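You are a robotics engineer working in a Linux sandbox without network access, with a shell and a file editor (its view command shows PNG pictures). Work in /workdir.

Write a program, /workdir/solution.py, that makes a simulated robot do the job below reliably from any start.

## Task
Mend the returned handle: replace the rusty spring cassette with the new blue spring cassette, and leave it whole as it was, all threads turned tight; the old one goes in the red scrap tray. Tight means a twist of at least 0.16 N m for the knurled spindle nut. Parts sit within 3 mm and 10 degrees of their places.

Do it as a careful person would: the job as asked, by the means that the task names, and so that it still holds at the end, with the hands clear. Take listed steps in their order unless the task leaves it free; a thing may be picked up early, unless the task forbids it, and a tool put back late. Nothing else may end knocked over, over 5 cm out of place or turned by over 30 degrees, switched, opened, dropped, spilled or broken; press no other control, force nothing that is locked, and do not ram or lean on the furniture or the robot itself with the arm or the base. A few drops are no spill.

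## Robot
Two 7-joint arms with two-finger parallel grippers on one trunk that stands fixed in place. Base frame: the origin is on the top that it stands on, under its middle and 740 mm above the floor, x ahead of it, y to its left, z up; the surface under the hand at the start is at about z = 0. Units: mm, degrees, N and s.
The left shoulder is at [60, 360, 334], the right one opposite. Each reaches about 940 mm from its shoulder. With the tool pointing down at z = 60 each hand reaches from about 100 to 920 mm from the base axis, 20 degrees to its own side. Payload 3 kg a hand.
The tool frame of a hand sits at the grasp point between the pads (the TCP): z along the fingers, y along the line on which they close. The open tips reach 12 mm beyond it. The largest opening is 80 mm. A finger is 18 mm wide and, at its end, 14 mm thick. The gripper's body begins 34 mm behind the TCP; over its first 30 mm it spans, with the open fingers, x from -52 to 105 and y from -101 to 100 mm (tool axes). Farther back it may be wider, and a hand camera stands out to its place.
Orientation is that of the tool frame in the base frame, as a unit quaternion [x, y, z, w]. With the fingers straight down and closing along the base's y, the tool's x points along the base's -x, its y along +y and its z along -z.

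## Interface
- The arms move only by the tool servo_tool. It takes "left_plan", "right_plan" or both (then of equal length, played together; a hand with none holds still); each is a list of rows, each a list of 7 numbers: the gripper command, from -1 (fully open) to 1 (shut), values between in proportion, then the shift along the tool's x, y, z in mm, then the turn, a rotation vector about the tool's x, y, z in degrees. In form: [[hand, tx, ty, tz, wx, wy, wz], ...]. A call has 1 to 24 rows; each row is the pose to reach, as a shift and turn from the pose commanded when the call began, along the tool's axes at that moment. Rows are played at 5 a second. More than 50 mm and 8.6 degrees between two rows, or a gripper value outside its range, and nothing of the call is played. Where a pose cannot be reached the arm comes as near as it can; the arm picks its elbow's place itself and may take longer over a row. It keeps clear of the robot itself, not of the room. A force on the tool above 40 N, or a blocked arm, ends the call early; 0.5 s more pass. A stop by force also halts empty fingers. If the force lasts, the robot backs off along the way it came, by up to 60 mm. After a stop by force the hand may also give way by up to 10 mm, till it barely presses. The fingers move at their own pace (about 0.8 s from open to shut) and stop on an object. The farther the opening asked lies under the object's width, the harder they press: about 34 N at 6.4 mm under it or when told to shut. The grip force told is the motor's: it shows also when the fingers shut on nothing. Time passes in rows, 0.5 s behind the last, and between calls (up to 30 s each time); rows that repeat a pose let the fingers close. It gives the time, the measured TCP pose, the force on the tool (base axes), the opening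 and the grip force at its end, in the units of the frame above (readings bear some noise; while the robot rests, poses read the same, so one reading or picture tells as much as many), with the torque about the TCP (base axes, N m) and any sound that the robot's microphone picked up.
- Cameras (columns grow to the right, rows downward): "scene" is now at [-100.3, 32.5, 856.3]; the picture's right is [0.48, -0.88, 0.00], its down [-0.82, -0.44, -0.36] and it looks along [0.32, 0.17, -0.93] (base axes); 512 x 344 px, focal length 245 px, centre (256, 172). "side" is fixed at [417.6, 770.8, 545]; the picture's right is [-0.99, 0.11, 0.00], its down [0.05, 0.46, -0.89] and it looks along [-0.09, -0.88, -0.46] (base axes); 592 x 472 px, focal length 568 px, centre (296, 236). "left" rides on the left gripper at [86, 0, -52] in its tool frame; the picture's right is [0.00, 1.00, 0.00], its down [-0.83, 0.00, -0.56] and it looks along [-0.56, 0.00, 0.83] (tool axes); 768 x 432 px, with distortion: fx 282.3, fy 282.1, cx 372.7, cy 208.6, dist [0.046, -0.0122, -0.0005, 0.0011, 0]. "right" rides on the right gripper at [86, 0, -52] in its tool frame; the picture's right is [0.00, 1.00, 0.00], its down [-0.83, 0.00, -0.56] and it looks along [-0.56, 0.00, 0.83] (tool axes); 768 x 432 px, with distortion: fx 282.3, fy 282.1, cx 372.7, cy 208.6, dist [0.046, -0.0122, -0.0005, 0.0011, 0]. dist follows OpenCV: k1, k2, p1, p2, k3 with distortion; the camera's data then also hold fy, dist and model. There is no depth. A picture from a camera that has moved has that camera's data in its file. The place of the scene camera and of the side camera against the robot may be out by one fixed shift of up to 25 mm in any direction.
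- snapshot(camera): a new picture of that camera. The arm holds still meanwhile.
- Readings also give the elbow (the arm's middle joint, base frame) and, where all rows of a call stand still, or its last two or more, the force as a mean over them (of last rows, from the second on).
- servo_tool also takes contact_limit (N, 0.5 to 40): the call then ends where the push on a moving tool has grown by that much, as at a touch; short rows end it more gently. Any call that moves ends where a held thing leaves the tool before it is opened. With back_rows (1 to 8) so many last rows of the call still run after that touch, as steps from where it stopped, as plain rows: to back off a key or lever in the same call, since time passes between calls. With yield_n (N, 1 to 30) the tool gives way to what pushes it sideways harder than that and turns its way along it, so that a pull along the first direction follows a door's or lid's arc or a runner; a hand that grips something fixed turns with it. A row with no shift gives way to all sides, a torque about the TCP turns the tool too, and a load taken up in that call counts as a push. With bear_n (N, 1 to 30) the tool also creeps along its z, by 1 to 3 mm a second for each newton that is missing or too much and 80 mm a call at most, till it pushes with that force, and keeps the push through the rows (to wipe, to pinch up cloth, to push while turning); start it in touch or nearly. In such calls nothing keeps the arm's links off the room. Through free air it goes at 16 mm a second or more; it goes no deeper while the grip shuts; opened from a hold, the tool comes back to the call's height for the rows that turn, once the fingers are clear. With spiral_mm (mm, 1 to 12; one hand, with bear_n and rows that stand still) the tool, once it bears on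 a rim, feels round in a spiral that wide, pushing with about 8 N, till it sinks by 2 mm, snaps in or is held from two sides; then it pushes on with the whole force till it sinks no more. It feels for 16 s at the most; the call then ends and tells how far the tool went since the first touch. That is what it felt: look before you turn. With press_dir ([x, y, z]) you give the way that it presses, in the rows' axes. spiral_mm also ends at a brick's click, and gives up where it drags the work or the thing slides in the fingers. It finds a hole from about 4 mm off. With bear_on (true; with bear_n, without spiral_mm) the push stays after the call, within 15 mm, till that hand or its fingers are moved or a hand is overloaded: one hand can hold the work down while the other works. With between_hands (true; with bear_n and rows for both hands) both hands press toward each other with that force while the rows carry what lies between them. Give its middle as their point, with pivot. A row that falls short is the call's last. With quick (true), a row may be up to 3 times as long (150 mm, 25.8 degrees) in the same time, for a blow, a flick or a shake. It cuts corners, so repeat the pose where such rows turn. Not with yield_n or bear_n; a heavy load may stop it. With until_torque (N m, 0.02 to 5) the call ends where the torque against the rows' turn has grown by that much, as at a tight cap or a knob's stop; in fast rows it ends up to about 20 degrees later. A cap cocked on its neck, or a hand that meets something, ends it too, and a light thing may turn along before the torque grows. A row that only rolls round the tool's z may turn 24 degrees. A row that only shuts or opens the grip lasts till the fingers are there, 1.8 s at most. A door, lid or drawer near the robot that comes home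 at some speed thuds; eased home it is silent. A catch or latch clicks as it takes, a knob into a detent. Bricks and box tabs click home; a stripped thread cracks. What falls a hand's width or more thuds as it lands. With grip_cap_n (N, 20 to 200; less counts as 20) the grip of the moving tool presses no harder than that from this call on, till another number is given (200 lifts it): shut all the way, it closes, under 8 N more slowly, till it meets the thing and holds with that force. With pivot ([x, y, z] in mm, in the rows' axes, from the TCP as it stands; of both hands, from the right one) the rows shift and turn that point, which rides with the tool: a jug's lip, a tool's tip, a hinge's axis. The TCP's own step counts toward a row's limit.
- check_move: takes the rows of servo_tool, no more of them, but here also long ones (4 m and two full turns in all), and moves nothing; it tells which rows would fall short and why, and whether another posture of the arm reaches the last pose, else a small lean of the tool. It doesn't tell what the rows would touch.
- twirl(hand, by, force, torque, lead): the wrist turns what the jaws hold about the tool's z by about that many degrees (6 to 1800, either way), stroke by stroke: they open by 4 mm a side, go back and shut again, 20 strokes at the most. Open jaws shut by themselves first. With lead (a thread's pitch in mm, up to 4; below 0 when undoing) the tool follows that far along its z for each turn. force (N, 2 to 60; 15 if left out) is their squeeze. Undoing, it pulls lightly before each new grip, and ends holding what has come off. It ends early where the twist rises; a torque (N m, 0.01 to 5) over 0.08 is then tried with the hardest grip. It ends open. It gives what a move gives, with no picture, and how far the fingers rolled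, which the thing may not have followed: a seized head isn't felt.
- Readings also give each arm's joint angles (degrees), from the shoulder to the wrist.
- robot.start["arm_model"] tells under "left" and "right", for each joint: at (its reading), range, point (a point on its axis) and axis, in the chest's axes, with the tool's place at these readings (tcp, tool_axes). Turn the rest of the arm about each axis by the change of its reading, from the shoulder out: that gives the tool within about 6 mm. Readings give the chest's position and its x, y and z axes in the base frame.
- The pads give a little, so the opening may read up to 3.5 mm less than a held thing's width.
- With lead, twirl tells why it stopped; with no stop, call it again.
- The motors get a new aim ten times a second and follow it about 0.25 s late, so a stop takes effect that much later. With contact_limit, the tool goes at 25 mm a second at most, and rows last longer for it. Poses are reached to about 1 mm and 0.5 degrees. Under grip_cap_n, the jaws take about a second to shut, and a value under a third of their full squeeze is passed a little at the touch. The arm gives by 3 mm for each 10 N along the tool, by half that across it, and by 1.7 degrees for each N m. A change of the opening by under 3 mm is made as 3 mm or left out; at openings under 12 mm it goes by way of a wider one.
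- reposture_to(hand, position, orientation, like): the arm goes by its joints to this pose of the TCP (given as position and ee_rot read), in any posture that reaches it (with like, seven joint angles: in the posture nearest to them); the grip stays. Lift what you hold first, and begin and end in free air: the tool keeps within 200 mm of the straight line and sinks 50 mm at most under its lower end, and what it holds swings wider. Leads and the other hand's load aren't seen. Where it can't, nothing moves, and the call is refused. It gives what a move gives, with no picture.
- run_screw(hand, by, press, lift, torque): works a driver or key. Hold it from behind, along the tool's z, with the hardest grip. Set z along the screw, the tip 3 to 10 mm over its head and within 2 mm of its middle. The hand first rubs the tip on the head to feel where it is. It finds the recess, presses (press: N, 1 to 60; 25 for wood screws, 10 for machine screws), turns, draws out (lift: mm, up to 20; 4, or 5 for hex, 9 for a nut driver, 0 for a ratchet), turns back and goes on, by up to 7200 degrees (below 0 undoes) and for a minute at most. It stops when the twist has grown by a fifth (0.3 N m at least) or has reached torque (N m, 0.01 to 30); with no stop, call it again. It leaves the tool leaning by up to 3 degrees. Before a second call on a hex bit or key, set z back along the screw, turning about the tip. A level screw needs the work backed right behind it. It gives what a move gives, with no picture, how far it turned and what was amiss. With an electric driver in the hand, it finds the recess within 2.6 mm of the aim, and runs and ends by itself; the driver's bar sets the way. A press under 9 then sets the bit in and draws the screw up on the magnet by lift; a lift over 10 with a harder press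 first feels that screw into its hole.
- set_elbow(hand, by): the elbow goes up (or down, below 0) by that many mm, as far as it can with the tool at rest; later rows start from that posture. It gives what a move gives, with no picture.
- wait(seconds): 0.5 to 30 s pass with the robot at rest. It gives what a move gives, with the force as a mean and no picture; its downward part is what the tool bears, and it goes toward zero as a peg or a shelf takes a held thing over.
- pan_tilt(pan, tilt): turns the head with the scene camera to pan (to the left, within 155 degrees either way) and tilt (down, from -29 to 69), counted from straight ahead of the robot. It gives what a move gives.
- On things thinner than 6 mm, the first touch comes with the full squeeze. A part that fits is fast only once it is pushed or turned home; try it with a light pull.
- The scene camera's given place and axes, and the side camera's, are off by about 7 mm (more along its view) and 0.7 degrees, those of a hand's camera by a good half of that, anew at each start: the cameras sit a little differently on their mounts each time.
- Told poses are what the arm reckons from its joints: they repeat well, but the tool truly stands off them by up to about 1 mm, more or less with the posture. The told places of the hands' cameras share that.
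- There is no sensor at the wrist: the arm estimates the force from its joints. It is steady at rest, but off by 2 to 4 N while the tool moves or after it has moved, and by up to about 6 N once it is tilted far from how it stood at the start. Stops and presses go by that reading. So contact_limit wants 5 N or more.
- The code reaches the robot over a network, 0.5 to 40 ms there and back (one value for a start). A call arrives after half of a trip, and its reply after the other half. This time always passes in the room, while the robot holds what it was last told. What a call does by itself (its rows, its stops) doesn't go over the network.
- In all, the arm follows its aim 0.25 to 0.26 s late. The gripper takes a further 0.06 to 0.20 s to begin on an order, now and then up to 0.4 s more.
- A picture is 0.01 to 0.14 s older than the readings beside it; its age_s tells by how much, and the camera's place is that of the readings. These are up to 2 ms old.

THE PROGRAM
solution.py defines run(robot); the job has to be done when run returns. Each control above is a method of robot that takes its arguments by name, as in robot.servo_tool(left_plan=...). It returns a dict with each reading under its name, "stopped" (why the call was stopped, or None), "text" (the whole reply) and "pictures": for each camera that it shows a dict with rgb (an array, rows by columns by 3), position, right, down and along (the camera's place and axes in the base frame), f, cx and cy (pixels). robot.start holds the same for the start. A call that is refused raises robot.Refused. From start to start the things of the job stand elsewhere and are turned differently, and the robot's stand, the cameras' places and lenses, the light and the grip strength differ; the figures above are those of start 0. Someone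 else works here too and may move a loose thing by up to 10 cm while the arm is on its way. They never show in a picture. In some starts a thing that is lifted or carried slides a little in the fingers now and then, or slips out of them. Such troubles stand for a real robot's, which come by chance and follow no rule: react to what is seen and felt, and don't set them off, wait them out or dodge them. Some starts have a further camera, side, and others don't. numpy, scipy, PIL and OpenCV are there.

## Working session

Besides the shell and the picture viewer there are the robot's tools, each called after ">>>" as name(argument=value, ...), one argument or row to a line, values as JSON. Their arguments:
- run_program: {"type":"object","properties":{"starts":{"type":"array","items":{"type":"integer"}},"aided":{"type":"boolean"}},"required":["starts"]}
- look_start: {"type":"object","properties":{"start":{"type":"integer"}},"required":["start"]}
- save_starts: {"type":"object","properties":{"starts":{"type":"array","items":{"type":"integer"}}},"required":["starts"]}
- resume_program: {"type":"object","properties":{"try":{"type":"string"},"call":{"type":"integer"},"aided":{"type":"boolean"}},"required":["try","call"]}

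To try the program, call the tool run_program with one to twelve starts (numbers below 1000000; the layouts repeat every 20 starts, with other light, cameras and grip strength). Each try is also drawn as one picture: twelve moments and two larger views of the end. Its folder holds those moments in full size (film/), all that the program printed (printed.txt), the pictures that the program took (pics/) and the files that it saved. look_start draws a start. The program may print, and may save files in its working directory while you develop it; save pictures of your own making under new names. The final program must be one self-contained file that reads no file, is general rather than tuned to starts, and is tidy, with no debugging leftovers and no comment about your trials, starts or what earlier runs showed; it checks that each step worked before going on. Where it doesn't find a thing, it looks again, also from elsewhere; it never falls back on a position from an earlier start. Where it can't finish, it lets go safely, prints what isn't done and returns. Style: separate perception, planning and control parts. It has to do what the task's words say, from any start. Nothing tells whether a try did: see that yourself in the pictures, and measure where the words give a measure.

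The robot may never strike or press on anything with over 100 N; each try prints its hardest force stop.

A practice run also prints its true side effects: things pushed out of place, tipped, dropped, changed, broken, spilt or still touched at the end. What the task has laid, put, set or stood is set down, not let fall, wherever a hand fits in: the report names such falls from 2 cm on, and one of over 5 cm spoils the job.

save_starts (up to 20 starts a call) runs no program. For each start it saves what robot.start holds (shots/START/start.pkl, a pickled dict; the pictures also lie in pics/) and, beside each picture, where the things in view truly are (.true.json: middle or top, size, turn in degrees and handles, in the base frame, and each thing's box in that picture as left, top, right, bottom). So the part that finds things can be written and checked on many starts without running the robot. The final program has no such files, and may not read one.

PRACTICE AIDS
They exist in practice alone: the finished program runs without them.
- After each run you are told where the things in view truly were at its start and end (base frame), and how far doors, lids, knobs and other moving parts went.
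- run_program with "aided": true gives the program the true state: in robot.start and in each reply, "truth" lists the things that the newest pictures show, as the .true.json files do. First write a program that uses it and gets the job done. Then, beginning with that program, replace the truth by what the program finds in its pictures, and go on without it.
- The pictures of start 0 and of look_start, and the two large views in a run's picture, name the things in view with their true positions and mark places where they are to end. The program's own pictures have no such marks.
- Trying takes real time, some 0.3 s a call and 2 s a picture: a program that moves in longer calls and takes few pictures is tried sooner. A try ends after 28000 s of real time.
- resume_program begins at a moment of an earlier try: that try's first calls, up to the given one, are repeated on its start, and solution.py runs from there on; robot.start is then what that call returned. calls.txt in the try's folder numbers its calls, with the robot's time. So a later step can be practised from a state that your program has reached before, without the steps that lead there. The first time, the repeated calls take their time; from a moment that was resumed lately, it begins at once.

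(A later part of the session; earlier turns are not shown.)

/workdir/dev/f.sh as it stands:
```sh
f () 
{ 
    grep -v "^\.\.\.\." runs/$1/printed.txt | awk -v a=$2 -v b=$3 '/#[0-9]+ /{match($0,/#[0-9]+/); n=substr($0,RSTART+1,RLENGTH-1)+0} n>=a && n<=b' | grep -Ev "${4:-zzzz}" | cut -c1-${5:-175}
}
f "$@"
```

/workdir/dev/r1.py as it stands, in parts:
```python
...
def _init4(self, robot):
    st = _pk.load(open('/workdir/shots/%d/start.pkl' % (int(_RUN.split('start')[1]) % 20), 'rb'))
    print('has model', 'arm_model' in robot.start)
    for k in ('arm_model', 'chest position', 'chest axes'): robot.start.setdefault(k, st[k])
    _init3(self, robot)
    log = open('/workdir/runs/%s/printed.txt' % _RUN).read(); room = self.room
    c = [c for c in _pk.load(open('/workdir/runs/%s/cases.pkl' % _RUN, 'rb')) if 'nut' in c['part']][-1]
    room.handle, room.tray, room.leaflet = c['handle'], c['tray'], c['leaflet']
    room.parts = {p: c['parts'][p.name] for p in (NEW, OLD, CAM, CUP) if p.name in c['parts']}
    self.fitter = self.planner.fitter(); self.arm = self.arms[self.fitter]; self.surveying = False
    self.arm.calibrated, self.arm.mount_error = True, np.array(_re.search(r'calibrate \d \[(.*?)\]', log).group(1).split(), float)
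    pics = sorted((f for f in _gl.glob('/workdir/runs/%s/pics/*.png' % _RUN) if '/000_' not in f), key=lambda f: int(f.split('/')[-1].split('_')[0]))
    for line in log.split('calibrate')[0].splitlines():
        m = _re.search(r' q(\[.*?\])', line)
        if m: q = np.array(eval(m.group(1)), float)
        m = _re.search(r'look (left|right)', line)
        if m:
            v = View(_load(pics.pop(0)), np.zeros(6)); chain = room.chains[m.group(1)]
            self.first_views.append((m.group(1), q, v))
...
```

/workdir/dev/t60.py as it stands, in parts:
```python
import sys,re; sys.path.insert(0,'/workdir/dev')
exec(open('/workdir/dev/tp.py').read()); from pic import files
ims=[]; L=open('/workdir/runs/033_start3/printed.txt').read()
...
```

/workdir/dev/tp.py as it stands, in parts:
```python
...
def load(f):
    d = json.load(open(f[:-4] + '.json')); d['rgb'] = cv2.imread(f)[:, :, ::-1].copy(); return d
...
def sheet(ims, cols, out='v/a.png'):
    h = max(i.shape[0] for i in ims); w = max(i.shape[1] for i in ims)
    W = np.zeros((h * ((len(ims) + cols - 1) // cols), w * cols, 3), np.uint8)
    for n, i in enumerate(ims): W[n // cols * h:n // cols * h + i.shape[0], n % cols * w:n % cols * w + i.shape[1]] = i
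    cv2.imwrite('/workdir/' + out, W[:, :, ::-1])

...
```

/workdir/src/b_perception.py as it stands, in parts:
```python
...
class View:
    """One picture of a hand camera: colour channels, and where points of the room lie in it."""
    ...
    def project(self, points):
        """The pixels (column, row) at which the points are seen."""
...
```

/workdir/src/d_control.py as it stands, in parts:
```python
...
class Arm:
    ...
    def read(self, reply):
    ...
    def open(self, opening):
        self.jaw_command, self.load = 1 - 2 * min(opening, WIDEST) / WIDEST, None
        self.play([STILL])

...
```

>>> run_program(
  starts=[180,181,182,183,184,185,186,187,188,189],
)

```text
start 180: the program ran to its end; ended at 920 s after 350 calls; force stops 0; side effects: none; picture: runs/050_start180/film.png
truly, at the start (base frame, mm): blue spring cassette middle [23.0, -157.0, 7.0], turned 40.0 degrees; dust cup middle [200.0, -70.0, 100.0], turned -90.0 degrees; red scrap tray top [190.0, 210.0, 4.0], turned -90.0 degrees; handle leaflet middle [484.0, -49.0, 133.0], turned -87.0 degrees; foam block middle [770.0, 290.0, 130.0]; returns carton middle [520.0, 360.0, 65.0], turned -88.0 degrees; open lock box middle [900.0, -30.0, 155.0], turned 90.0 degrees; foam block middle [870.0, 290.0, 130.0]; test bin middle [520.0, -550.0, 38.0], turned -93.0 degrees
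truly, at the end (base frame, mm): blue spring cassette middle [200.0, -72.0, 87.0], turned -91.0 degrees; dust cup middle [200.0, -70.0, 100.0], turned -90.0 degrees; rusty spring cassette middle [192.0, 211.0, 11.0], turned 0.0 degrees; red scrap tray top [190.0, 210.0, 4.0], turned -90.0 degrees
Done: find the handle, the tray and the new cassette
Done: take off the dust cup
Done: take off the nut
Done: take off the stop cam
The rusty spring cassette: it has slipped out of the fingers. Trying again.
Done: put the rusty cassette in the scrap tray
Done: fit the blue cassette
The stop cam: it has slipped out of the fingers. Trying again.
Done: fit the stop cam
Done: fit the nut and turn it tight
Done: press on the dust cup

start 181: the program ran to its end; ended at 620 s after 169 calls; force stops 0; side effects: none; picture: runs/050_start181/film.png
truly, at the start (base frame, mm): blue spring cassette middle [358.0, -275.0, 7.0], turned -49.0 degrees; dust cup middle [300.0, -20.0, 100.0], turned -90.0 degrees; red scrap tray top [290.0, 260.0, 4.0], turned -90.0 degrees; returns carton middle [620.0, 410.0, 65.0], turned -88.0 degrees; handle leaflet middle [539.0, 37.0, 133.0], turned -80.0 degrees; test bin middle [620.0, -500.0, 38.0], turned -93.0 degrees; foam block middle [870.0, 340.0, 130.0]; red scrap tray middle [290.0, 260.0, 13.0], turned -90.0 degrees
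truly, at the end (base frame, mm): blue spring cassette middle [300.0, -22.0, 87.0], turned -89.0 degrees; dust cup middle [300.0, -20.0, 100.0], turned -60.0 degrees; rusty spring cassette middle [307.0, 259.0, 11.0], turned -1.0 degrees; red scrap tray top [290.0, 260.0, 4.0], turned -90.0 degrees
Done: find the handle, the tray and the new cassette
Done: take off the dust cup
Done: take off the nut
Done: take off the stop cam
Done: put the rusty cassette in the scrap tray
Done: fit the blue cassette
Done: fit the stop cam
Done: fit the nut and turn it tight
Done: press on the dust cup

start 182: the program ran to its end; ended at 848 s after 276 calls; force stops 0; side effects: none; picture: runs/050_start182/film.png
truly, at the start (base frame, mm): blue spring cassette middle [184.0, -262.0, 7.0], turned -34.0 degrees; dust cup middle [250.0, -20.0, 100.0], turned -90.0 degrees; red scrap tray top [240.0, 260.0, 4.0], turned -90.0 degrees; foam block middle [820.0, 340.0, 130.0]; returns carton middle [570.0, 410.0, 65.0], turned -88.0 degrees; foam block middle [920.0, 340.0, 130.0]; test bin middle [570.0, -500.0, 38.0], turned -93.0 degrees; handle leaflet middle [440.0, -103.0, 133.0], turned -100.0 degrees; open lock box middle [950.0, 20.0, 155.0], turned 90.0 degrees
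truly, at the end (base frame, mm): blue spring cassette middle [250.0, -23.0, 87.0], turned -89.0 degrees; dust cup middle [250.0, -20.0, 100.0], turned -60.0 degrees; rusty spring cassette middle [238.0, 263.0, 11.0], turned 149.0 degrees; red scrap tray top [240.0, 260.0, 4.0], turned -90.0 degrees
Done: find the handle, the tray and the new cassette
Done: take off the dust cup
Done: take off the nut
Done: take off the stop cam
The rusty spring cassette: it has slipped out of the fingers. Trying again.
Done: put the rusty cassette in the scrap tray
Done: fit the blue cassette
Done: fit the stop cam
Done: fit the nut and turn it tight
Done: press on the dust cup

start 183: the program ran to its end; ended at 648 s after 190 calls; force stops 0; side effects: none; picture: runs/050_start183/film.png
truly, at the start (base frame, mm): blue spring cassette middle [182.0, -86.0, 7.0], turned -166.0 degrees; dust cup middle [300.0, -70.0, 100.0], turned -90.0 degrees; red scrap tray top [290.0, 210.0, 4.0], turned -90.0 degrees; handle leaflet middle [487.0, -124.0, 133.0], turned -93.0 degrees; returns carton middle [620.0, 360.0, 65.0], turned -88.0 degrees; foam block middle [870.0, 290.0, 130.0]
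truly, at the end (base frame, mm): blue spring cassette middle [300.0, -73.0, 87.0], turned -91.0 degrees; dust cup middle [300.0, -70.0, 100.0], turned -120.0 degrees; rusty spring cassette middle [306.0, 210.0, 11.0], turned -1.0 degrees; red scrap tray top [290.0, 210.0, 4.0], turned -90.0 degrees
Done: find the handle, the tray and the new cassette
Done: take off the dust cup
Done: take off the nut
Done: take off the stop cam
Done: put the rusty cassette in the scrap tray
Done: fit the blue cassette
Done: fit the stop cam
Done: fit the nut and turn it tight
Done: press on the dust cup

start 184: the program ran to its end; ended at 612 s after 169 calls; force stops 0; side effects: none; picture: runs/050_start184/film.png
truly, at the start (base frame, mm): blue spring cassette middle [351.0, -225.0, 7.0], turned 161.0 degrees; dust cup middle [300.0, -20.0, 100.0], turned -90.0 degrees; red scrap tray top [290.0, 260.0, 4.0], turned -90.0 degrees; handle leaflet middle [537.0, -37.0, 133.0], turned -91.0 degrees; returns carton middle [620.0, 410.0, 65.0], turned -88.0 degrees; foam block middle [870.0, 340.0, 130.0]; test bin middle [620.0, -500.0, 38.0], turned -93.0 degrees
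truly, at the end (base frame, mm): dust cup middle [300.0, -20.0, 100.0], turned -135.0 degrees; rusty spring cassette middle [305.0, 260.0, 11.0], turned -6.0 degrees; red scrap tray top [290.0, 260.0, 4.0], turned -90.0 degrees
Done: find the handle, the tray and the new cassette
Done: take off the dust cup
Done: take off the nut
Done: take off the stop cam
Done: put the rusty cassette in the scrap tray
Done: fit the blue cassette
Done: fit the stop cam
Done: fit the nut and turn it tight
Done: press on the dust cup

start 185: the program ran to its end; ended at 738 s after 250 calls; force stops 0; side effects: none; picture: runs/050_start185/film.png
truly, at the start (base frame, mm): blue spring cassette middle [192.0, -250.0, 7.0], turned -164.0 degrees; dust cup middle [250.0, 80.0, 100.0], turned -90.0 degrees; red scrap tray top [240.0, 360.0, 4.0], turned -90.0 degrees; returns carton middle [570.0, 510.0, 65.0], turned -88.0 degrees; handle leaflet middle [460.0, 124.0, 133.0], turned -90.0 degrees; red scrap tray middle [240.0, 360.0, 13.0], turned -90.0 degrees; foam block middle [820.0, 440.0, 130.0]
truly, at the end (base frame, mm): blue spring cassette middle [250.0, 78.0, 87.0], turned -90.0 degrees; dust cup middle [250.0, 80.0, 100.0], turned -90.0 degrees; rusty spring cassette middle [242.0, 358.0, 11.0], turned 2.0 degrees; red scrap tray top [240.0, 360.0, 4.0], turned -90.0 degrees; returns carton middle [570.0, 510.0, 65.0], turned -88.0 degrees
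Done: find the handle, the tray and the new cassette
Done: take off the dust cup
Done: take off the nut
Done: take off the stop cam
Done: put the rusty cassette in the scrap tray
The blue spring cassette: the hand fell short of its place. Trying again.
The blue spring cassette: the jaws did not close on it. Trying again.
Done: fit the blue cassette
Done: fit the stop cam
Done: fit the nut and turn it tight
Done: press on the dust cup

start 186: the program ran to its end; ended at 686 s after 205 calls; force stops 0; side effects: none; picture: runs/050_start186/film.png
truly, at the start (base frame, mm): blue spring cassette middle [212.0, 18.0, 7.0], turned -126.0 degrees; dust cup middle [300.0, -20.0, 100.0], turned -90.0 degrees; red scrap tray top [290.0, 260.0, 4.0], turned -90.0 degrees; handle leaflet middle [503.0, 8.0, 133.0], turned -81.0 degrees; returns carton middle [620.0, 410.0, 65.0], turned -88.0 degrees; red scrap tray middle [290.0, 260.0, 13.0], turned -90.0 degrees
truly, at the end (base frame, mm): blue spring cassette middle [300.0, -23.0, 87.0], turned -91.0 degrees; dust cup middle [300.0, -20.0, 100.0], turned -59.0 degrees; rusty spring cassette middle [307.0, 260.0, 11.0], turned 2.0 degrees; red scrap tray top [290.0, 260.0, 4.0], turned -90.0 degrees
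Done: find the handle, the tray and the new cassette
Done: take off the dust cup
Done: take off the nut
Done: take off the stop cam
Done: put the rusty cassette in the scrap tray
Done: fit the blue cassette
Done: fit the stop cam
Done: fit the nut and turn it tight
The dust cup: the hand was stopped on its way. Trying again.
Done: press on the dust cup

start 187: the program ran to its end; ended at 952 s after 344 calls; force stops 0; side effects: none; picture: runs/050_start187/film.png
truly, at the start (base frame, mm): blue spring cassette middle [293.0, -276.0, 7.0], turned -120.0 degrees; dust cup middle [300.0, -20.0, 100.0], turned -90.0 degrees; red scrap tray top [290.0, 260.0, 4.0], turned -90.0 degrees; returns carton middle [620.0, 410.0, 65.0], turned -88.0 degrees; handle leaflet middle [520.0, 1.0, 133.0], turned -94.0 degrees; test bin middle [620.0, -500.0, 38.0], turned -93.0 degrees; foam block middle [870.0, 340.0, 130.0]
truly, at the end (base frame, mm): blue spring cassette middle [300.0, -23.0, 87.0], turned -90.0 degrees; dust cup middle [300.0, -20.0, 100.0], turned -75.0 degrees; rusty spring cassette middle [292.0, 259.0, 11.0], turned -126.0 degrees; red scrap tray top [290.0, 260.0, 4.0], turned -90.0 degrees
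Done: find the handle, the tray and the new cassette
Done: take off the dust cup
Done: take off the nut
Done: take off the stop cam
The rusty spring cassette: it has slipped out of the fingers. Trying again.
Done: put the rusty cassette in the scrap tray
Done: fit the blue cassette
Done: fit the stop cam
The spindle nut: it has slipped out of the fingers. Trying again.
Done: fit the nut and turn it tight
Done: press on the dust cup

start 188: the program ran to its end; ended at 671 s after 179 calls; force stops 0; side effects: none; picture: runs/050_start188/film.png
truly, at the start (base frame, mm): blue spring cassette middle [362.0, -179.0, 7.0], turned 12.0 degrees; dust cup middle [250.0, -70.0, 100.0], turned -90.0 degrees; red scrap tray top [240.0, 210.0, 4.0], turned -90.0 degrees; foam block middle [820.0, 290.0, 130.0]; handle leaflet middle [561.0, -152.0, 133.0], turned -89.0 degrees; returns carton middle [570.0, 360.0, 65.0], turned -88.0 degrees; foam block middle [920.0, 290.0, 130.0]; open lock box middle [950.0, -30.0, 155.0], turned 90.0 degrees
truly, at the end (base frame, mm): blue spring cassette middle [250.0, -72.0, 87.0], turned -90.0 degrees; dust cup middle [250.0, -70.0, 100.0], turned -135.0 degrees; rusty spring cassette middle [255.0, 210.0, 11.0], turned -1.0 degrees; red scrap tray top [240.0, 210.0, 4.0], turned -90.0 degrees; test bin middle [570.0, -550.0, 38.0], turned -93.0 degrees
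Done: find the handle, the tray and the new cassette
Done: take off the dust cup
Done: take off the nut
Done: take off the stop cam
Done: put the rusty cassette in the scrap tray
Done: fit the blue cassette
Done: fit the stop cam
Done: fit the nut and turn it tight
Done: press on the dust cup

start 189: the program ran to its end; ended at 619 s after 171 calls; force stops 0; side effects: none; picture: runs/050_start189/film.png
truly, at the start (base frame, mm): blue spring cassette middle [162.0, -210.0, 7.0], turned 79.0 degrees; dust cup middle [300.0, -20.0, 100.0], turned -90.0 degrees; red scrap tray top [290.0, 260.0, 4.0], turned -90.0 degrees; handle leaflet middle [568.0, -97.0, 133.0], turned -101.0 degrees; returns carton middle [620.0, 410.0, 65.0], turned -88.0 degrees; red scrap tray middle [290.0, 260.0, 13.0], turned -90.0 degrees
truly, at the end (base frame, mm): blue spring cassette middle [300.0, -23.0, 87.0], turned -88.0 degrees; dust cup middle [300.0, -20.0, 100.0], turned -120.0 degrees; rusty spring cassette middle [306.0, 260.0, 11.0], turned 2.0 degrees; red scrap tray top [290.0, 260.0, 4.0], turned -90.0 degrees
Done: find the handle, the tray and the new cassette
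Done: take off the dust cup
Done: take off the nut
Done: take off the stop cam
Done: put the rusty cassette in the scrap tray
Done: fit the blue cassette
Done: fit the stop cam
Done: fit the nut and turn it tight
Done: press on the dust cup
```

View /workdir/runs/050_start184/film.png

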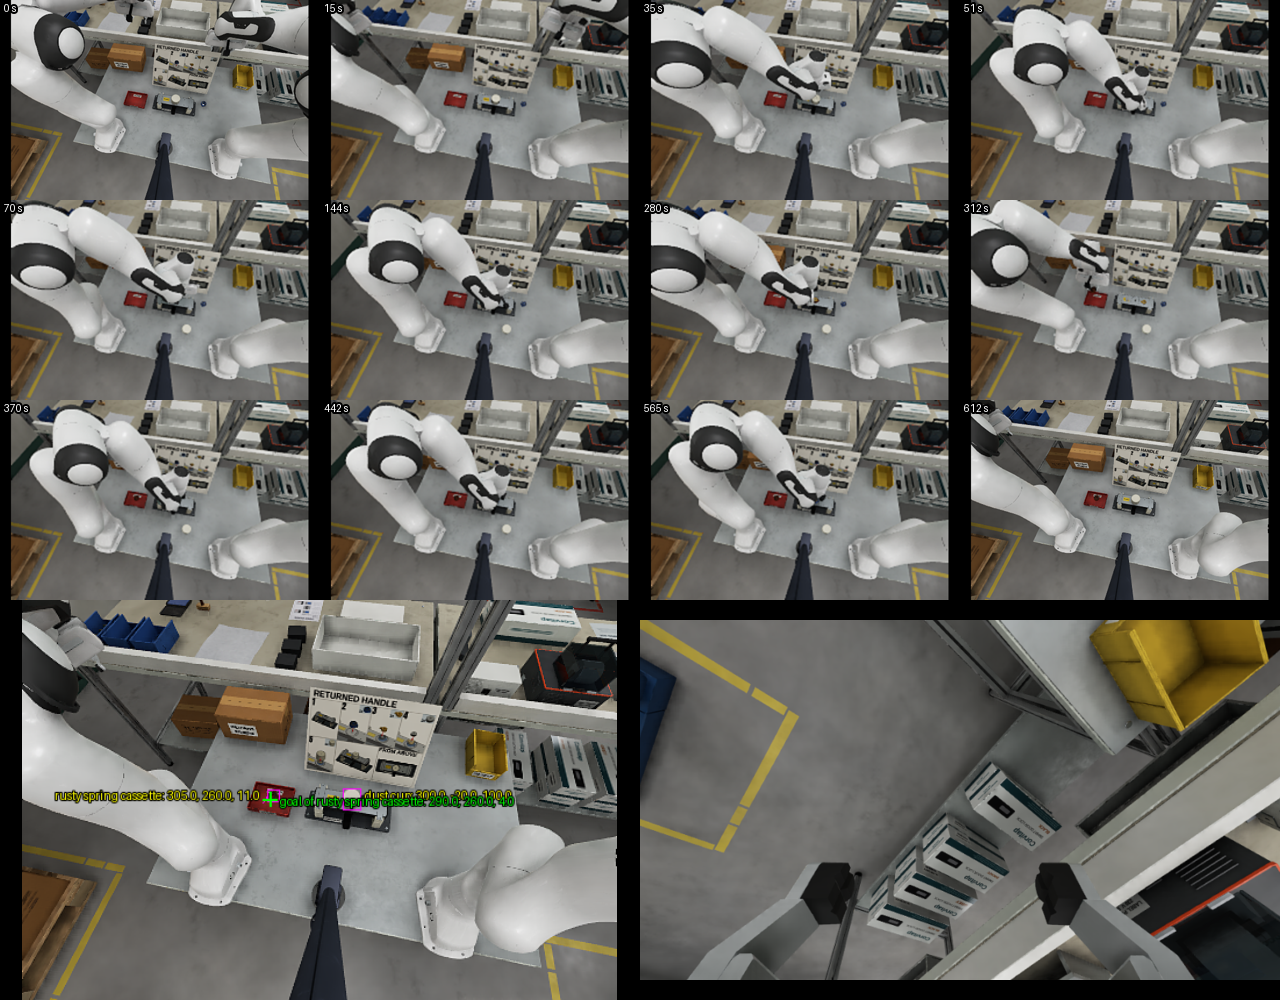

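```bash
cd /workdir; dev/f.sh 049_start165 78 160 "zzz" 165 | cut -c1-165
```

```text
   #78 300s r repos  (243.6 360.1 200.0 y179.5 t10.0) q[50,51,36,69,-19,70,-97] f[0,0,1] op36.4/34  dq 1
   #79 301s r repos  (243.3 360.4 66.8 y179.5 t10.0) q[52,62,32,70,-22,59,-97] f[-2,0,0] op36.4/35  dq 0
   #80 look right 
  find_tray (239.2 360.3 0.0 y0.0 t0.0)
   #81 302s r repos  (240.7 360.4 66.2 y180.0 t10.0) q[52,62,32,70,-22,59,-97] f[-1,0,2] op36.4/34  dq 0
   #82 306s r servo16 contac=6 (240.5 361.0 21.5 y180.0 t10.0) f[-1,-3,2] op36.4/35 row16 TOUCH 
   #83 307s r servo1  (240.5 360.9 21.5 y180.0 t10.0) f[-1,-3,2] op57.5/0  
   #84 308s r servo4  (254.0 360.7 95.7 y180.0 t10.0) f[-1,0,2] op57.5/0  
   #85 look right 
  find_tray (239.3 358.4 0.0 y0.1 t0.0)
  find rusty spr 12 (239.3 360.8 4.0 y7.8 t0.0) share 0.77 TRUE [242.0, 362.0, 11.0] y8.0 t0
Done: put the rusty cassette in the scrap tray
  leg blue spri ('left', '(194.6 -251.4 15.5 y-166.0 t0.0)', 'aside 0', 'relay', 'cost 2.7') 4.8s
   REFUSED reposture_to right [172. 297. 233.] [ 63.  30.  22.  92. -15.  64. -98.] it found no way there; nothing moved
   #86 316s r servo2  (228.6 350.9 131.5 y-177.1 t6.9) f[-4,0,1] op57.5/0  
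   #87 317s r servo2  (210.1 339.3 161.1 y-175.3 t5.2) f[0,1,1] op57.5/0 right hand out of reach, approached as far as the arm can: row 2 (row 2: the arm would meet 
   #88 318s r servo1  (209.9 339.5 160.9 y-175.3 t5.2) f[0,1,1] op57.5/0 right hand out of reach, approached as far as the arm can: row 1 (row 1: the arm would meet 
   #89 318s r servo1  (209.9 339.5 160.9 y-175.3 t5.2) f[0,1,1] op57.5/0 right hand out of reach, approached as far as the arm can: row 1 (row 1: the arm would meet 
The blue spring cassette: the hand fell short of its place. Trying again.
   #90 319s r servo1  (209.9 339.5 160.9 y-175.3 t5.2) f[0,1,1] op57.5/0  
   #91 321s r repos  (301.2 62.5 203.5 y122.4 t23.0) q[45,12,19,122,-13,69,-49] f[-3,-1,1] op57.5/0  dq 2
   #92 323s r repos  (224.7 -221.7 199.5 y44.9 t33.8) q[42,-25,-1,164,-2,75,-2] f[-4,-2,0] op57.5/0  dq 1
   #93 look right 
  spindle blue spri (249.5 79.7 80.0 y-0.0 t0.0) dz 0.0 share 0.00 TRUE [192.0, -250.0, 7.0] y-164.0 t0
  fallen blue spri 1 0.94 (193 -250 13) t13 b23 | 0.47 (191 -258 19) t90 b66 | 0.43 (200 -242 19) t90 b57 TRUE [192.0, -250.0, 7.0] y-164.0 t0
   #94 327s r repos  (453.3 -370.4 273.1 y2.2 t20.2) q[38,-16,-42,139,0,70,-2] f[-2,-2,0] op57.5/0  dq 2
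   #95 329s r repos  (412.5 -786.4 356.8 y-50.0 t10.0) q[38,-10,-88,115,0,65,0] f[-1,2,-2] op57.5/0 T-0.18  dq 1
   #96 331s l repos  (500.1 311.1 336.2 y-31.0 t12.7) q[53,-15,-44,128,-8,76,-16] f[1,0,1] op79.9/0  dq 3
   #97 333s l repos  (239.7 76.1 329.7 y-105.3 t29.9) q[70,-22,-2,141,-18,86,-32] f[1,0,1] op79.9/0  dq 2
   #98 335s l repos  (241.2 76.7 192.1 y-104.9 t30.1) q[68,-9,-2,150,-21,64,-25] f[1,-1,2] op79.9/0 T0.14  dq 4
   #99 look left 
   #100 339s l repos  (258.7 94.6 181.3 y119.9 t0.1) q[92,-29,-45,166,-32,40,-164] f[1,-2,2] op79.9/0  dq 1
   #101 look left 
   #102 340s l repos  (265.7 89.0 219.4 y125.0 t2.5) q[66,-29,-15,166,-10,40,-175] f[1,-1,2] op79.9/0  dq 0
   #103 342s l repos  (265.7 89.5 219.5 y129.9 t2.7) q[41,-29,14,166,10,40,-184] f[0,-2,1] op79.9/0 T0.14  dq 2
   #104 344s l repos  (262.1 97.5 181.4 y135.2 t0.0) q[16,-28,43,166,30,39,-194] f[2,0,2] op79.9/0  dq 4
   #105 look left 
  calibrate 3 [-1.78  4.61  4.7   0.33  0.69  0.4 ] (249.5 79.7 0.0 y-0.0 t0.0) -> (250.6 79.8 0.0 y-0.2 t0.0) share 0.78
   #106 346s l repos  (253.6 -28.8 189.2 y134.9 t10.6) q[51,-8,14,156,9,22,-169] f[-2,0,1] op79.9/0  dq 0
   #107 347s l repos  (231.7 -126.7 140.6 y133.6 t19.0) q[82,11,-12,146,-13,5,-144] f[1,1,-1] op79.9/0  dq 3
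   #108 349s l repos  (172.3 -214.0 122.5 y119.7 t34.0) q[119,30,-42,137,-24,-13,-128] f[-1,-2,0] op79.9/0  dq 8
   #109 look left 
   #110 351s l repos  (261.9 -214.1 150.0 y119.6 t34.1) q[95,25,-30,132,-34,-10,-133] f[1,-2,-1] op79.9/0  dq 0
   #111 352s l repos  (261.2 -241.1 141.3 y152.8 t22.0) q[84,25,-13,121,-23,17,-114] f[0,1,-1] op79.9/0  dq 3
   #112 353s l repos  (208.7 -250.2 149.7 y-180.0 t4.9) q[80,26,-3,111,-5,42,-99] f[0,1,2] op79.9/0  dq 1
   #113 354s l repos  (208.5 -250.6 128.8 y179.9 t5.0) q[77,29,0,110,-8,40,-97] f[1,-1,-1] op79.9/0 T0.16  dq 1
   #114 look left 
   #115 357s l repos  (197.3 -235.0 129.0 y-104.9 t5.2) q[77,28,0,110,-4,46,-25] f[0,-1,2] op79.9/0  dq 1
   #116 look left 
  find blue spri 12 (194.8 -249.2 0.0 y-163.5 t0.0) share 1.00 TRUE [192.0, -250.0, 7.0] y-164.0 t0
  find blue spri 12 (195.3 -249.3 0.0 y-164.9 t0.0) share 0.87 TRUE [192.0, -250.0, 7.0] y-164.0 t0
  find blue spri 12 (194.9 -248.7 0.0 y-163.7 t0.0) share 0.93 TRUE [192.0, -250.0, 7.0] y-164.0 t0
  find blue spri 3 (194.8 -249.2 0.0 y-163.5 t0.0) share 1.00 TRUE [192.0, -250.0, 7.0] y-164.0 t0
  find blue spri 3 (195.3 -249.3 0.0 y-164.9 t0.0) share 0.87 TRUE [192.0, -250.0, 7.0] y-164.0 t0
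  find blue spri 3 (194.9 -248.7 0.0 y-163.7 t0.0) share 0.93 TRUE [192.0, -250.0, 7.0] y-164.0 t0
  leg blue spri ('left', '(194.8 -249.2 15.5 y-163.5 t0.0)', 'aside 0', 'relay', 'cost 2.7') 4.6s
   #117 364s l repos  (194.9 -248.6 90.3 y-163.8 t0.2) q[79,32,-2,111,1,36,-87] f[1,0,2] op79.9/0  dq 2
   #118 look left 
  find blue spri 12 (195.4 -248.7 0.0 y-163.7 t0.0) share 0.96 TRUE [192.0, -250.0, 7.0] y-164.0 t0
  find blue spri 3 (195.4 -248.7 0.0 y-163.7 t0.0) share 0.96 TRUE [192.0, -250.0, 7.0] y-164.0 t0
   #119 365s l servo1  (194.8 -248.7 90.5 y-163.7 t0.2) f[1,0,2] op57.1/0  
   #120 366s l servo2  (195.3 -248.6 55.4 y-163.7 t0.2) f[1,0,2] op57.1/0  
   #121 369s l servo9 contac=10 (195.6 -248.8 15.6 y-163.7 t0.1) f[0,-1,2] op57.1/0  
   #122 370s l servo3 grip_c=40 (195.6 -248.8 15.6 y-163.7 t0.1) f[0,-1,2] op36.7/35 T0.13  
   #123 371s l servo2  (195.5 -248.2 60.3 y-163.7 t0.2) f[2,-1,1] op36.7/35  
   #124 373s l repos  (420.1 -199.9 61.2 y-119.9 t0.1) q[80,46,-25,98,27,42,-79] f[1,-2,1] op36.7/35  dq 3
   #125 377s l servo16 contac=6 (420.0 -199.8 15.4 y-120.0 t0.1) f[0,0,1] op36.7/35 row16 TOUCH 
   #126 378s l servo1  (420.0 -199.8 15.3 y-120.0 t0.1) f[0,0,0] op57.8/0 T0.14  
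   #127 379s l servo4  (420.1 -199.3 90.0 y-120.2 t0.1) f[1,0,1] op57.8/0  
   #128 look left 
  find blue spri 12 (420.1 -200.9 0.0 y-121.5 t0.0) share 0.90 TRUE [418.0, -204.0, 7.0] y-120.0 t0
  find blue spri 3 (420.1 -200.9 0.0 y-120.0 t0.0) share 0.89 TRUE [418.0, -204.0, 7.0] y-120.0 t0
  leg blue spri ('right', '(420.1 -200.9 15.5 y58.5 t0.0)', 'aside 0', 'direct', 'cost 0.1') 0.1s
   #129 382s l repos  (420.7 -198.9 200.4 y-120.0 t0.1) q[81,31,-27,99,17,54,-73] f[2,-2,-1] op57.8/0  dq 2
   #130 383s l repos  (360.2 -90.0 318.9 y-124.6 t8.2) q[69,1,-16,120,9,62,-76] f[0,-2,1] op57.8/0  dq 1
   #131 385s l repos  (285.7 41.6 387.9 y-131.6 t0.1) q[55,-30,0,140,0,70,-77] f[2,-1,0] op57.8/0  dq 0
   #132 386s l repos  (427.4 228.6 387.9 y-71.0 t0.0) q[20,-30,0,140,0,70,-51] f[0,-2,0] op57.8/0  dq 0
   #133 388s l repos  (436.5 462.3 388.0 y-10.3 t0.1) q[-14,-30,-1,140,0,70,-25] f[2,0,2] op57.8/0  dq 1
   #134 390s l repos  (310.8 659.8 388.1 y50.2 t0.2) q[-50,-30,0,140,0,70,0] f[2,-2,0] op57.8/0  dq 0
   #135 392s l repos  (349.4 697.6 389.4 y47.8 t11.1) q[-20,-23,-30,132,0,68,0] f[1,-2,1] op57.8/0  dq 0
   #136 393s l repos  (383.6 742.8 362.3 y48.5 t14.4) q[8,-16,-58,123,1,67,-1] f[1,-1,1] op57.8/0  dq 2
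   #137 395s l repos  (413.3 786.2 355.3 y49.9 t10.2) q[40,-10,-90,115,0,65,0] f[-1,-2,0] op57.8/0  dq 0
   #138 397s r repos  (543.0 -463.5 265.7 y4.0 t5.8) q[30,-8,-44,136,0,47,-17] f[0,-2,-1] op57.5/0  dq 1
   #139 399s r repos  (420.0 -200.6 149.4 y58.3 t0.1) q[24,-5,0,157,0,28,-34] f[-1,0,1] op57.5/0  dq 0
   #140 400s r repos  (419.7 -200.7 90.4 y58.4 t0.2) q[24,6,0,157,0,17,-34] f[-2,0,2] op57.5/0  dq 0
   #141 look right 
  find blue spri 12 (418.7 -201.7 0.0 y-121.7 t0.0) share 0.91 TRUE [418.0, -204.0, 7.0] y-120.0 t0
  find blue spri 3 (418.7 -201.7 0.0 y-121.7 t0.0) share 0.91 TRUE [418.0, -204.0, 7.0] y-120.0 t0
   #142 401s r servo1  (419.7 -200.8 90.6 y58.4 t0.1) f[-2,0,2] op57.5/0  
   #143 402s r servo2  (418.6 -201.7 55.6 y58.4 t0.2) f[-2,-1,1] op57.5/0  
   #144 404s r servo9 contac=10 (418.3 -201.6 15.8 y58.3 t0.2) f[-2,-1,2] op57.5/0  
   #145 406s r servo3 grip_c=40 (418.3 -201.6 15.7 y58.4 t0.2) f[-2,-1,2] op0.0/27  
The blue spring cassette: the jaws did not close on it. Trying again.
   #146 407s r servo1  (418.3 -201.6 15.6 y58.4 t0.2) f[-2,-1,2] op57.1/0  
   #147 408s r servo4  (418.5 -201.9 90.5 y58.3 t0.1) f[-1,0,-1] op57.1/0  
   #148 410s r repos  (417.8 -201.9 199.9 y58.3 t0.1) q[23,-14,1,156,0,38,-35] f[1,-2,0] op57.1/0  dq 0
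   #149 412s r repos  (398.1 -165.3 198.8 y120.3 t34.0) q[47,-9,-5,151,-43,54,-47] f[-1,0,0] op57.1/0 T-0.32  dq 1
   #150 look right 
   #151 414s r repos  (384.7 -220.8 200.2 y29.8 t9.9) q[24,-16,0,156,-1,50,-5] f[-1,0,0] op57.1/0  dq 0
   #152 look right 
  spindle blue spri (249.5 79.7 80.0 y-0.0 t0.0) dz 0.0 share 0.00 TRUE [418.0, -150.0, 7.0] y-118.0 t0
  spindle blue spri (249.5 79.7 80.0 y-0.0 t0.0) dz 0.0 share 0.00 TRUE [418.0, -150.0, 7.0] y-118.0 t0
  fallen blue spri 2 0.90 (419 -149 7) t0 b0 | 0.65 (413 -155 20) t72 b-151 | 0.33 (422 -162 19) t90 b128 TRUE [418.0, -150.0, 7.0] y-118.0 t0
   #153 417s r repos  (432.5 -243.8 388.6 y-10.9 t0.3) q[16,-30,1,140,0,70,28] f[-1,1,0] op57.1/0  dq 1
   #154 419s r repos  (463.6 -198.9 259.6 y-17.5 t17.7) q[18,-7,0,136,13,65,28] f[-1,-2,3] op57.1/0  dq 3
   #155 420s r repos  (456.1 -169.8 115.7 y-30.1 t34.2) q[11,16,7,132,27,59,28] f[-3,0,3] op57.1/0  dq 0
   #156 look right 
   #157 422s r repos  (463.3 -198.9 259.1 y-17.7 t17.1) q[11,-7,6,136,14,64,28] f[-2,-2,0] op57.1/0  dq 3
   #158 424s r repos  (432.0 -243.7 388.5 y-10.8 t0.1) q[16,-30,1,140,0,70,28] f[-1,1,0] op57.1/0 T-0.13  dq 1
   #159 425s r repos  (405.0 -156.0 122.7 y30.1 t4.9) q[26,2,5,153,0,30,0] f[0,0,0] op57.1/0  dq 5
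   #160 look right 
```

```bash
cd /workdir; cat > dev/under.py <<'EOF'
# under.py RUNPREFIX: for each try the look after the blue, the cam, the nut and the cup went on the spindle
import sys,re; sys.path.insert(0,'/workdir/dev')
exec(open('/workdir/dev/tp.py').read())
ims=[]
for a in sys.argv[2:]:
    n,x,y=a.split(','); d='/workdir/runs/%s_start%s'%(sys.argv[1],n); h=np.array([float(x),float(y),100])
    pics=sorted((f for f in glob.glob(d+'/pics/*.png') if '/000_' not in f), key=lambda f:int(f.split('/')[-1].split('_')[0]))
    near=[]
    for f in pics:
        p=load(f); v=View(p,np.zeros(6)); tcp=(v.told[:3,3]+157*v.told[:3,2])
        if np.linalg.norm((tcp-h)[:2])<32 and v.told[2,3]<245: near.append((f,p,v))
    for f,p,v in near[-4:]:
        u=v.project(h[None])[0].astype(int); im=cv2.copyMakeBorder(p['rgb'],200,200,200,200,0)[u[1]+130:u[1]+270,u[0]+130:u[0]+270]
        im=cv2.resize(im,None,fx=1.35,fy=1.35,interpolation=cv2.INTER_CUBIC); cv2.putText(im,n+':'+f.split('/')[-1][:3],(3,12),0,.4,(255,255,0),1); ims.append(im)
sheet(ims,8)
EOF
OMP_NUM_THREADS=1 python3 dev/under.py 050 180,200,-70 181,300,-20 182,250,-20 183,300,-70 184,300,-20 185,250,80 186,300,-20 187,300,-20 188,250,-70 189,300,-20
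```

```text
(no output)
```

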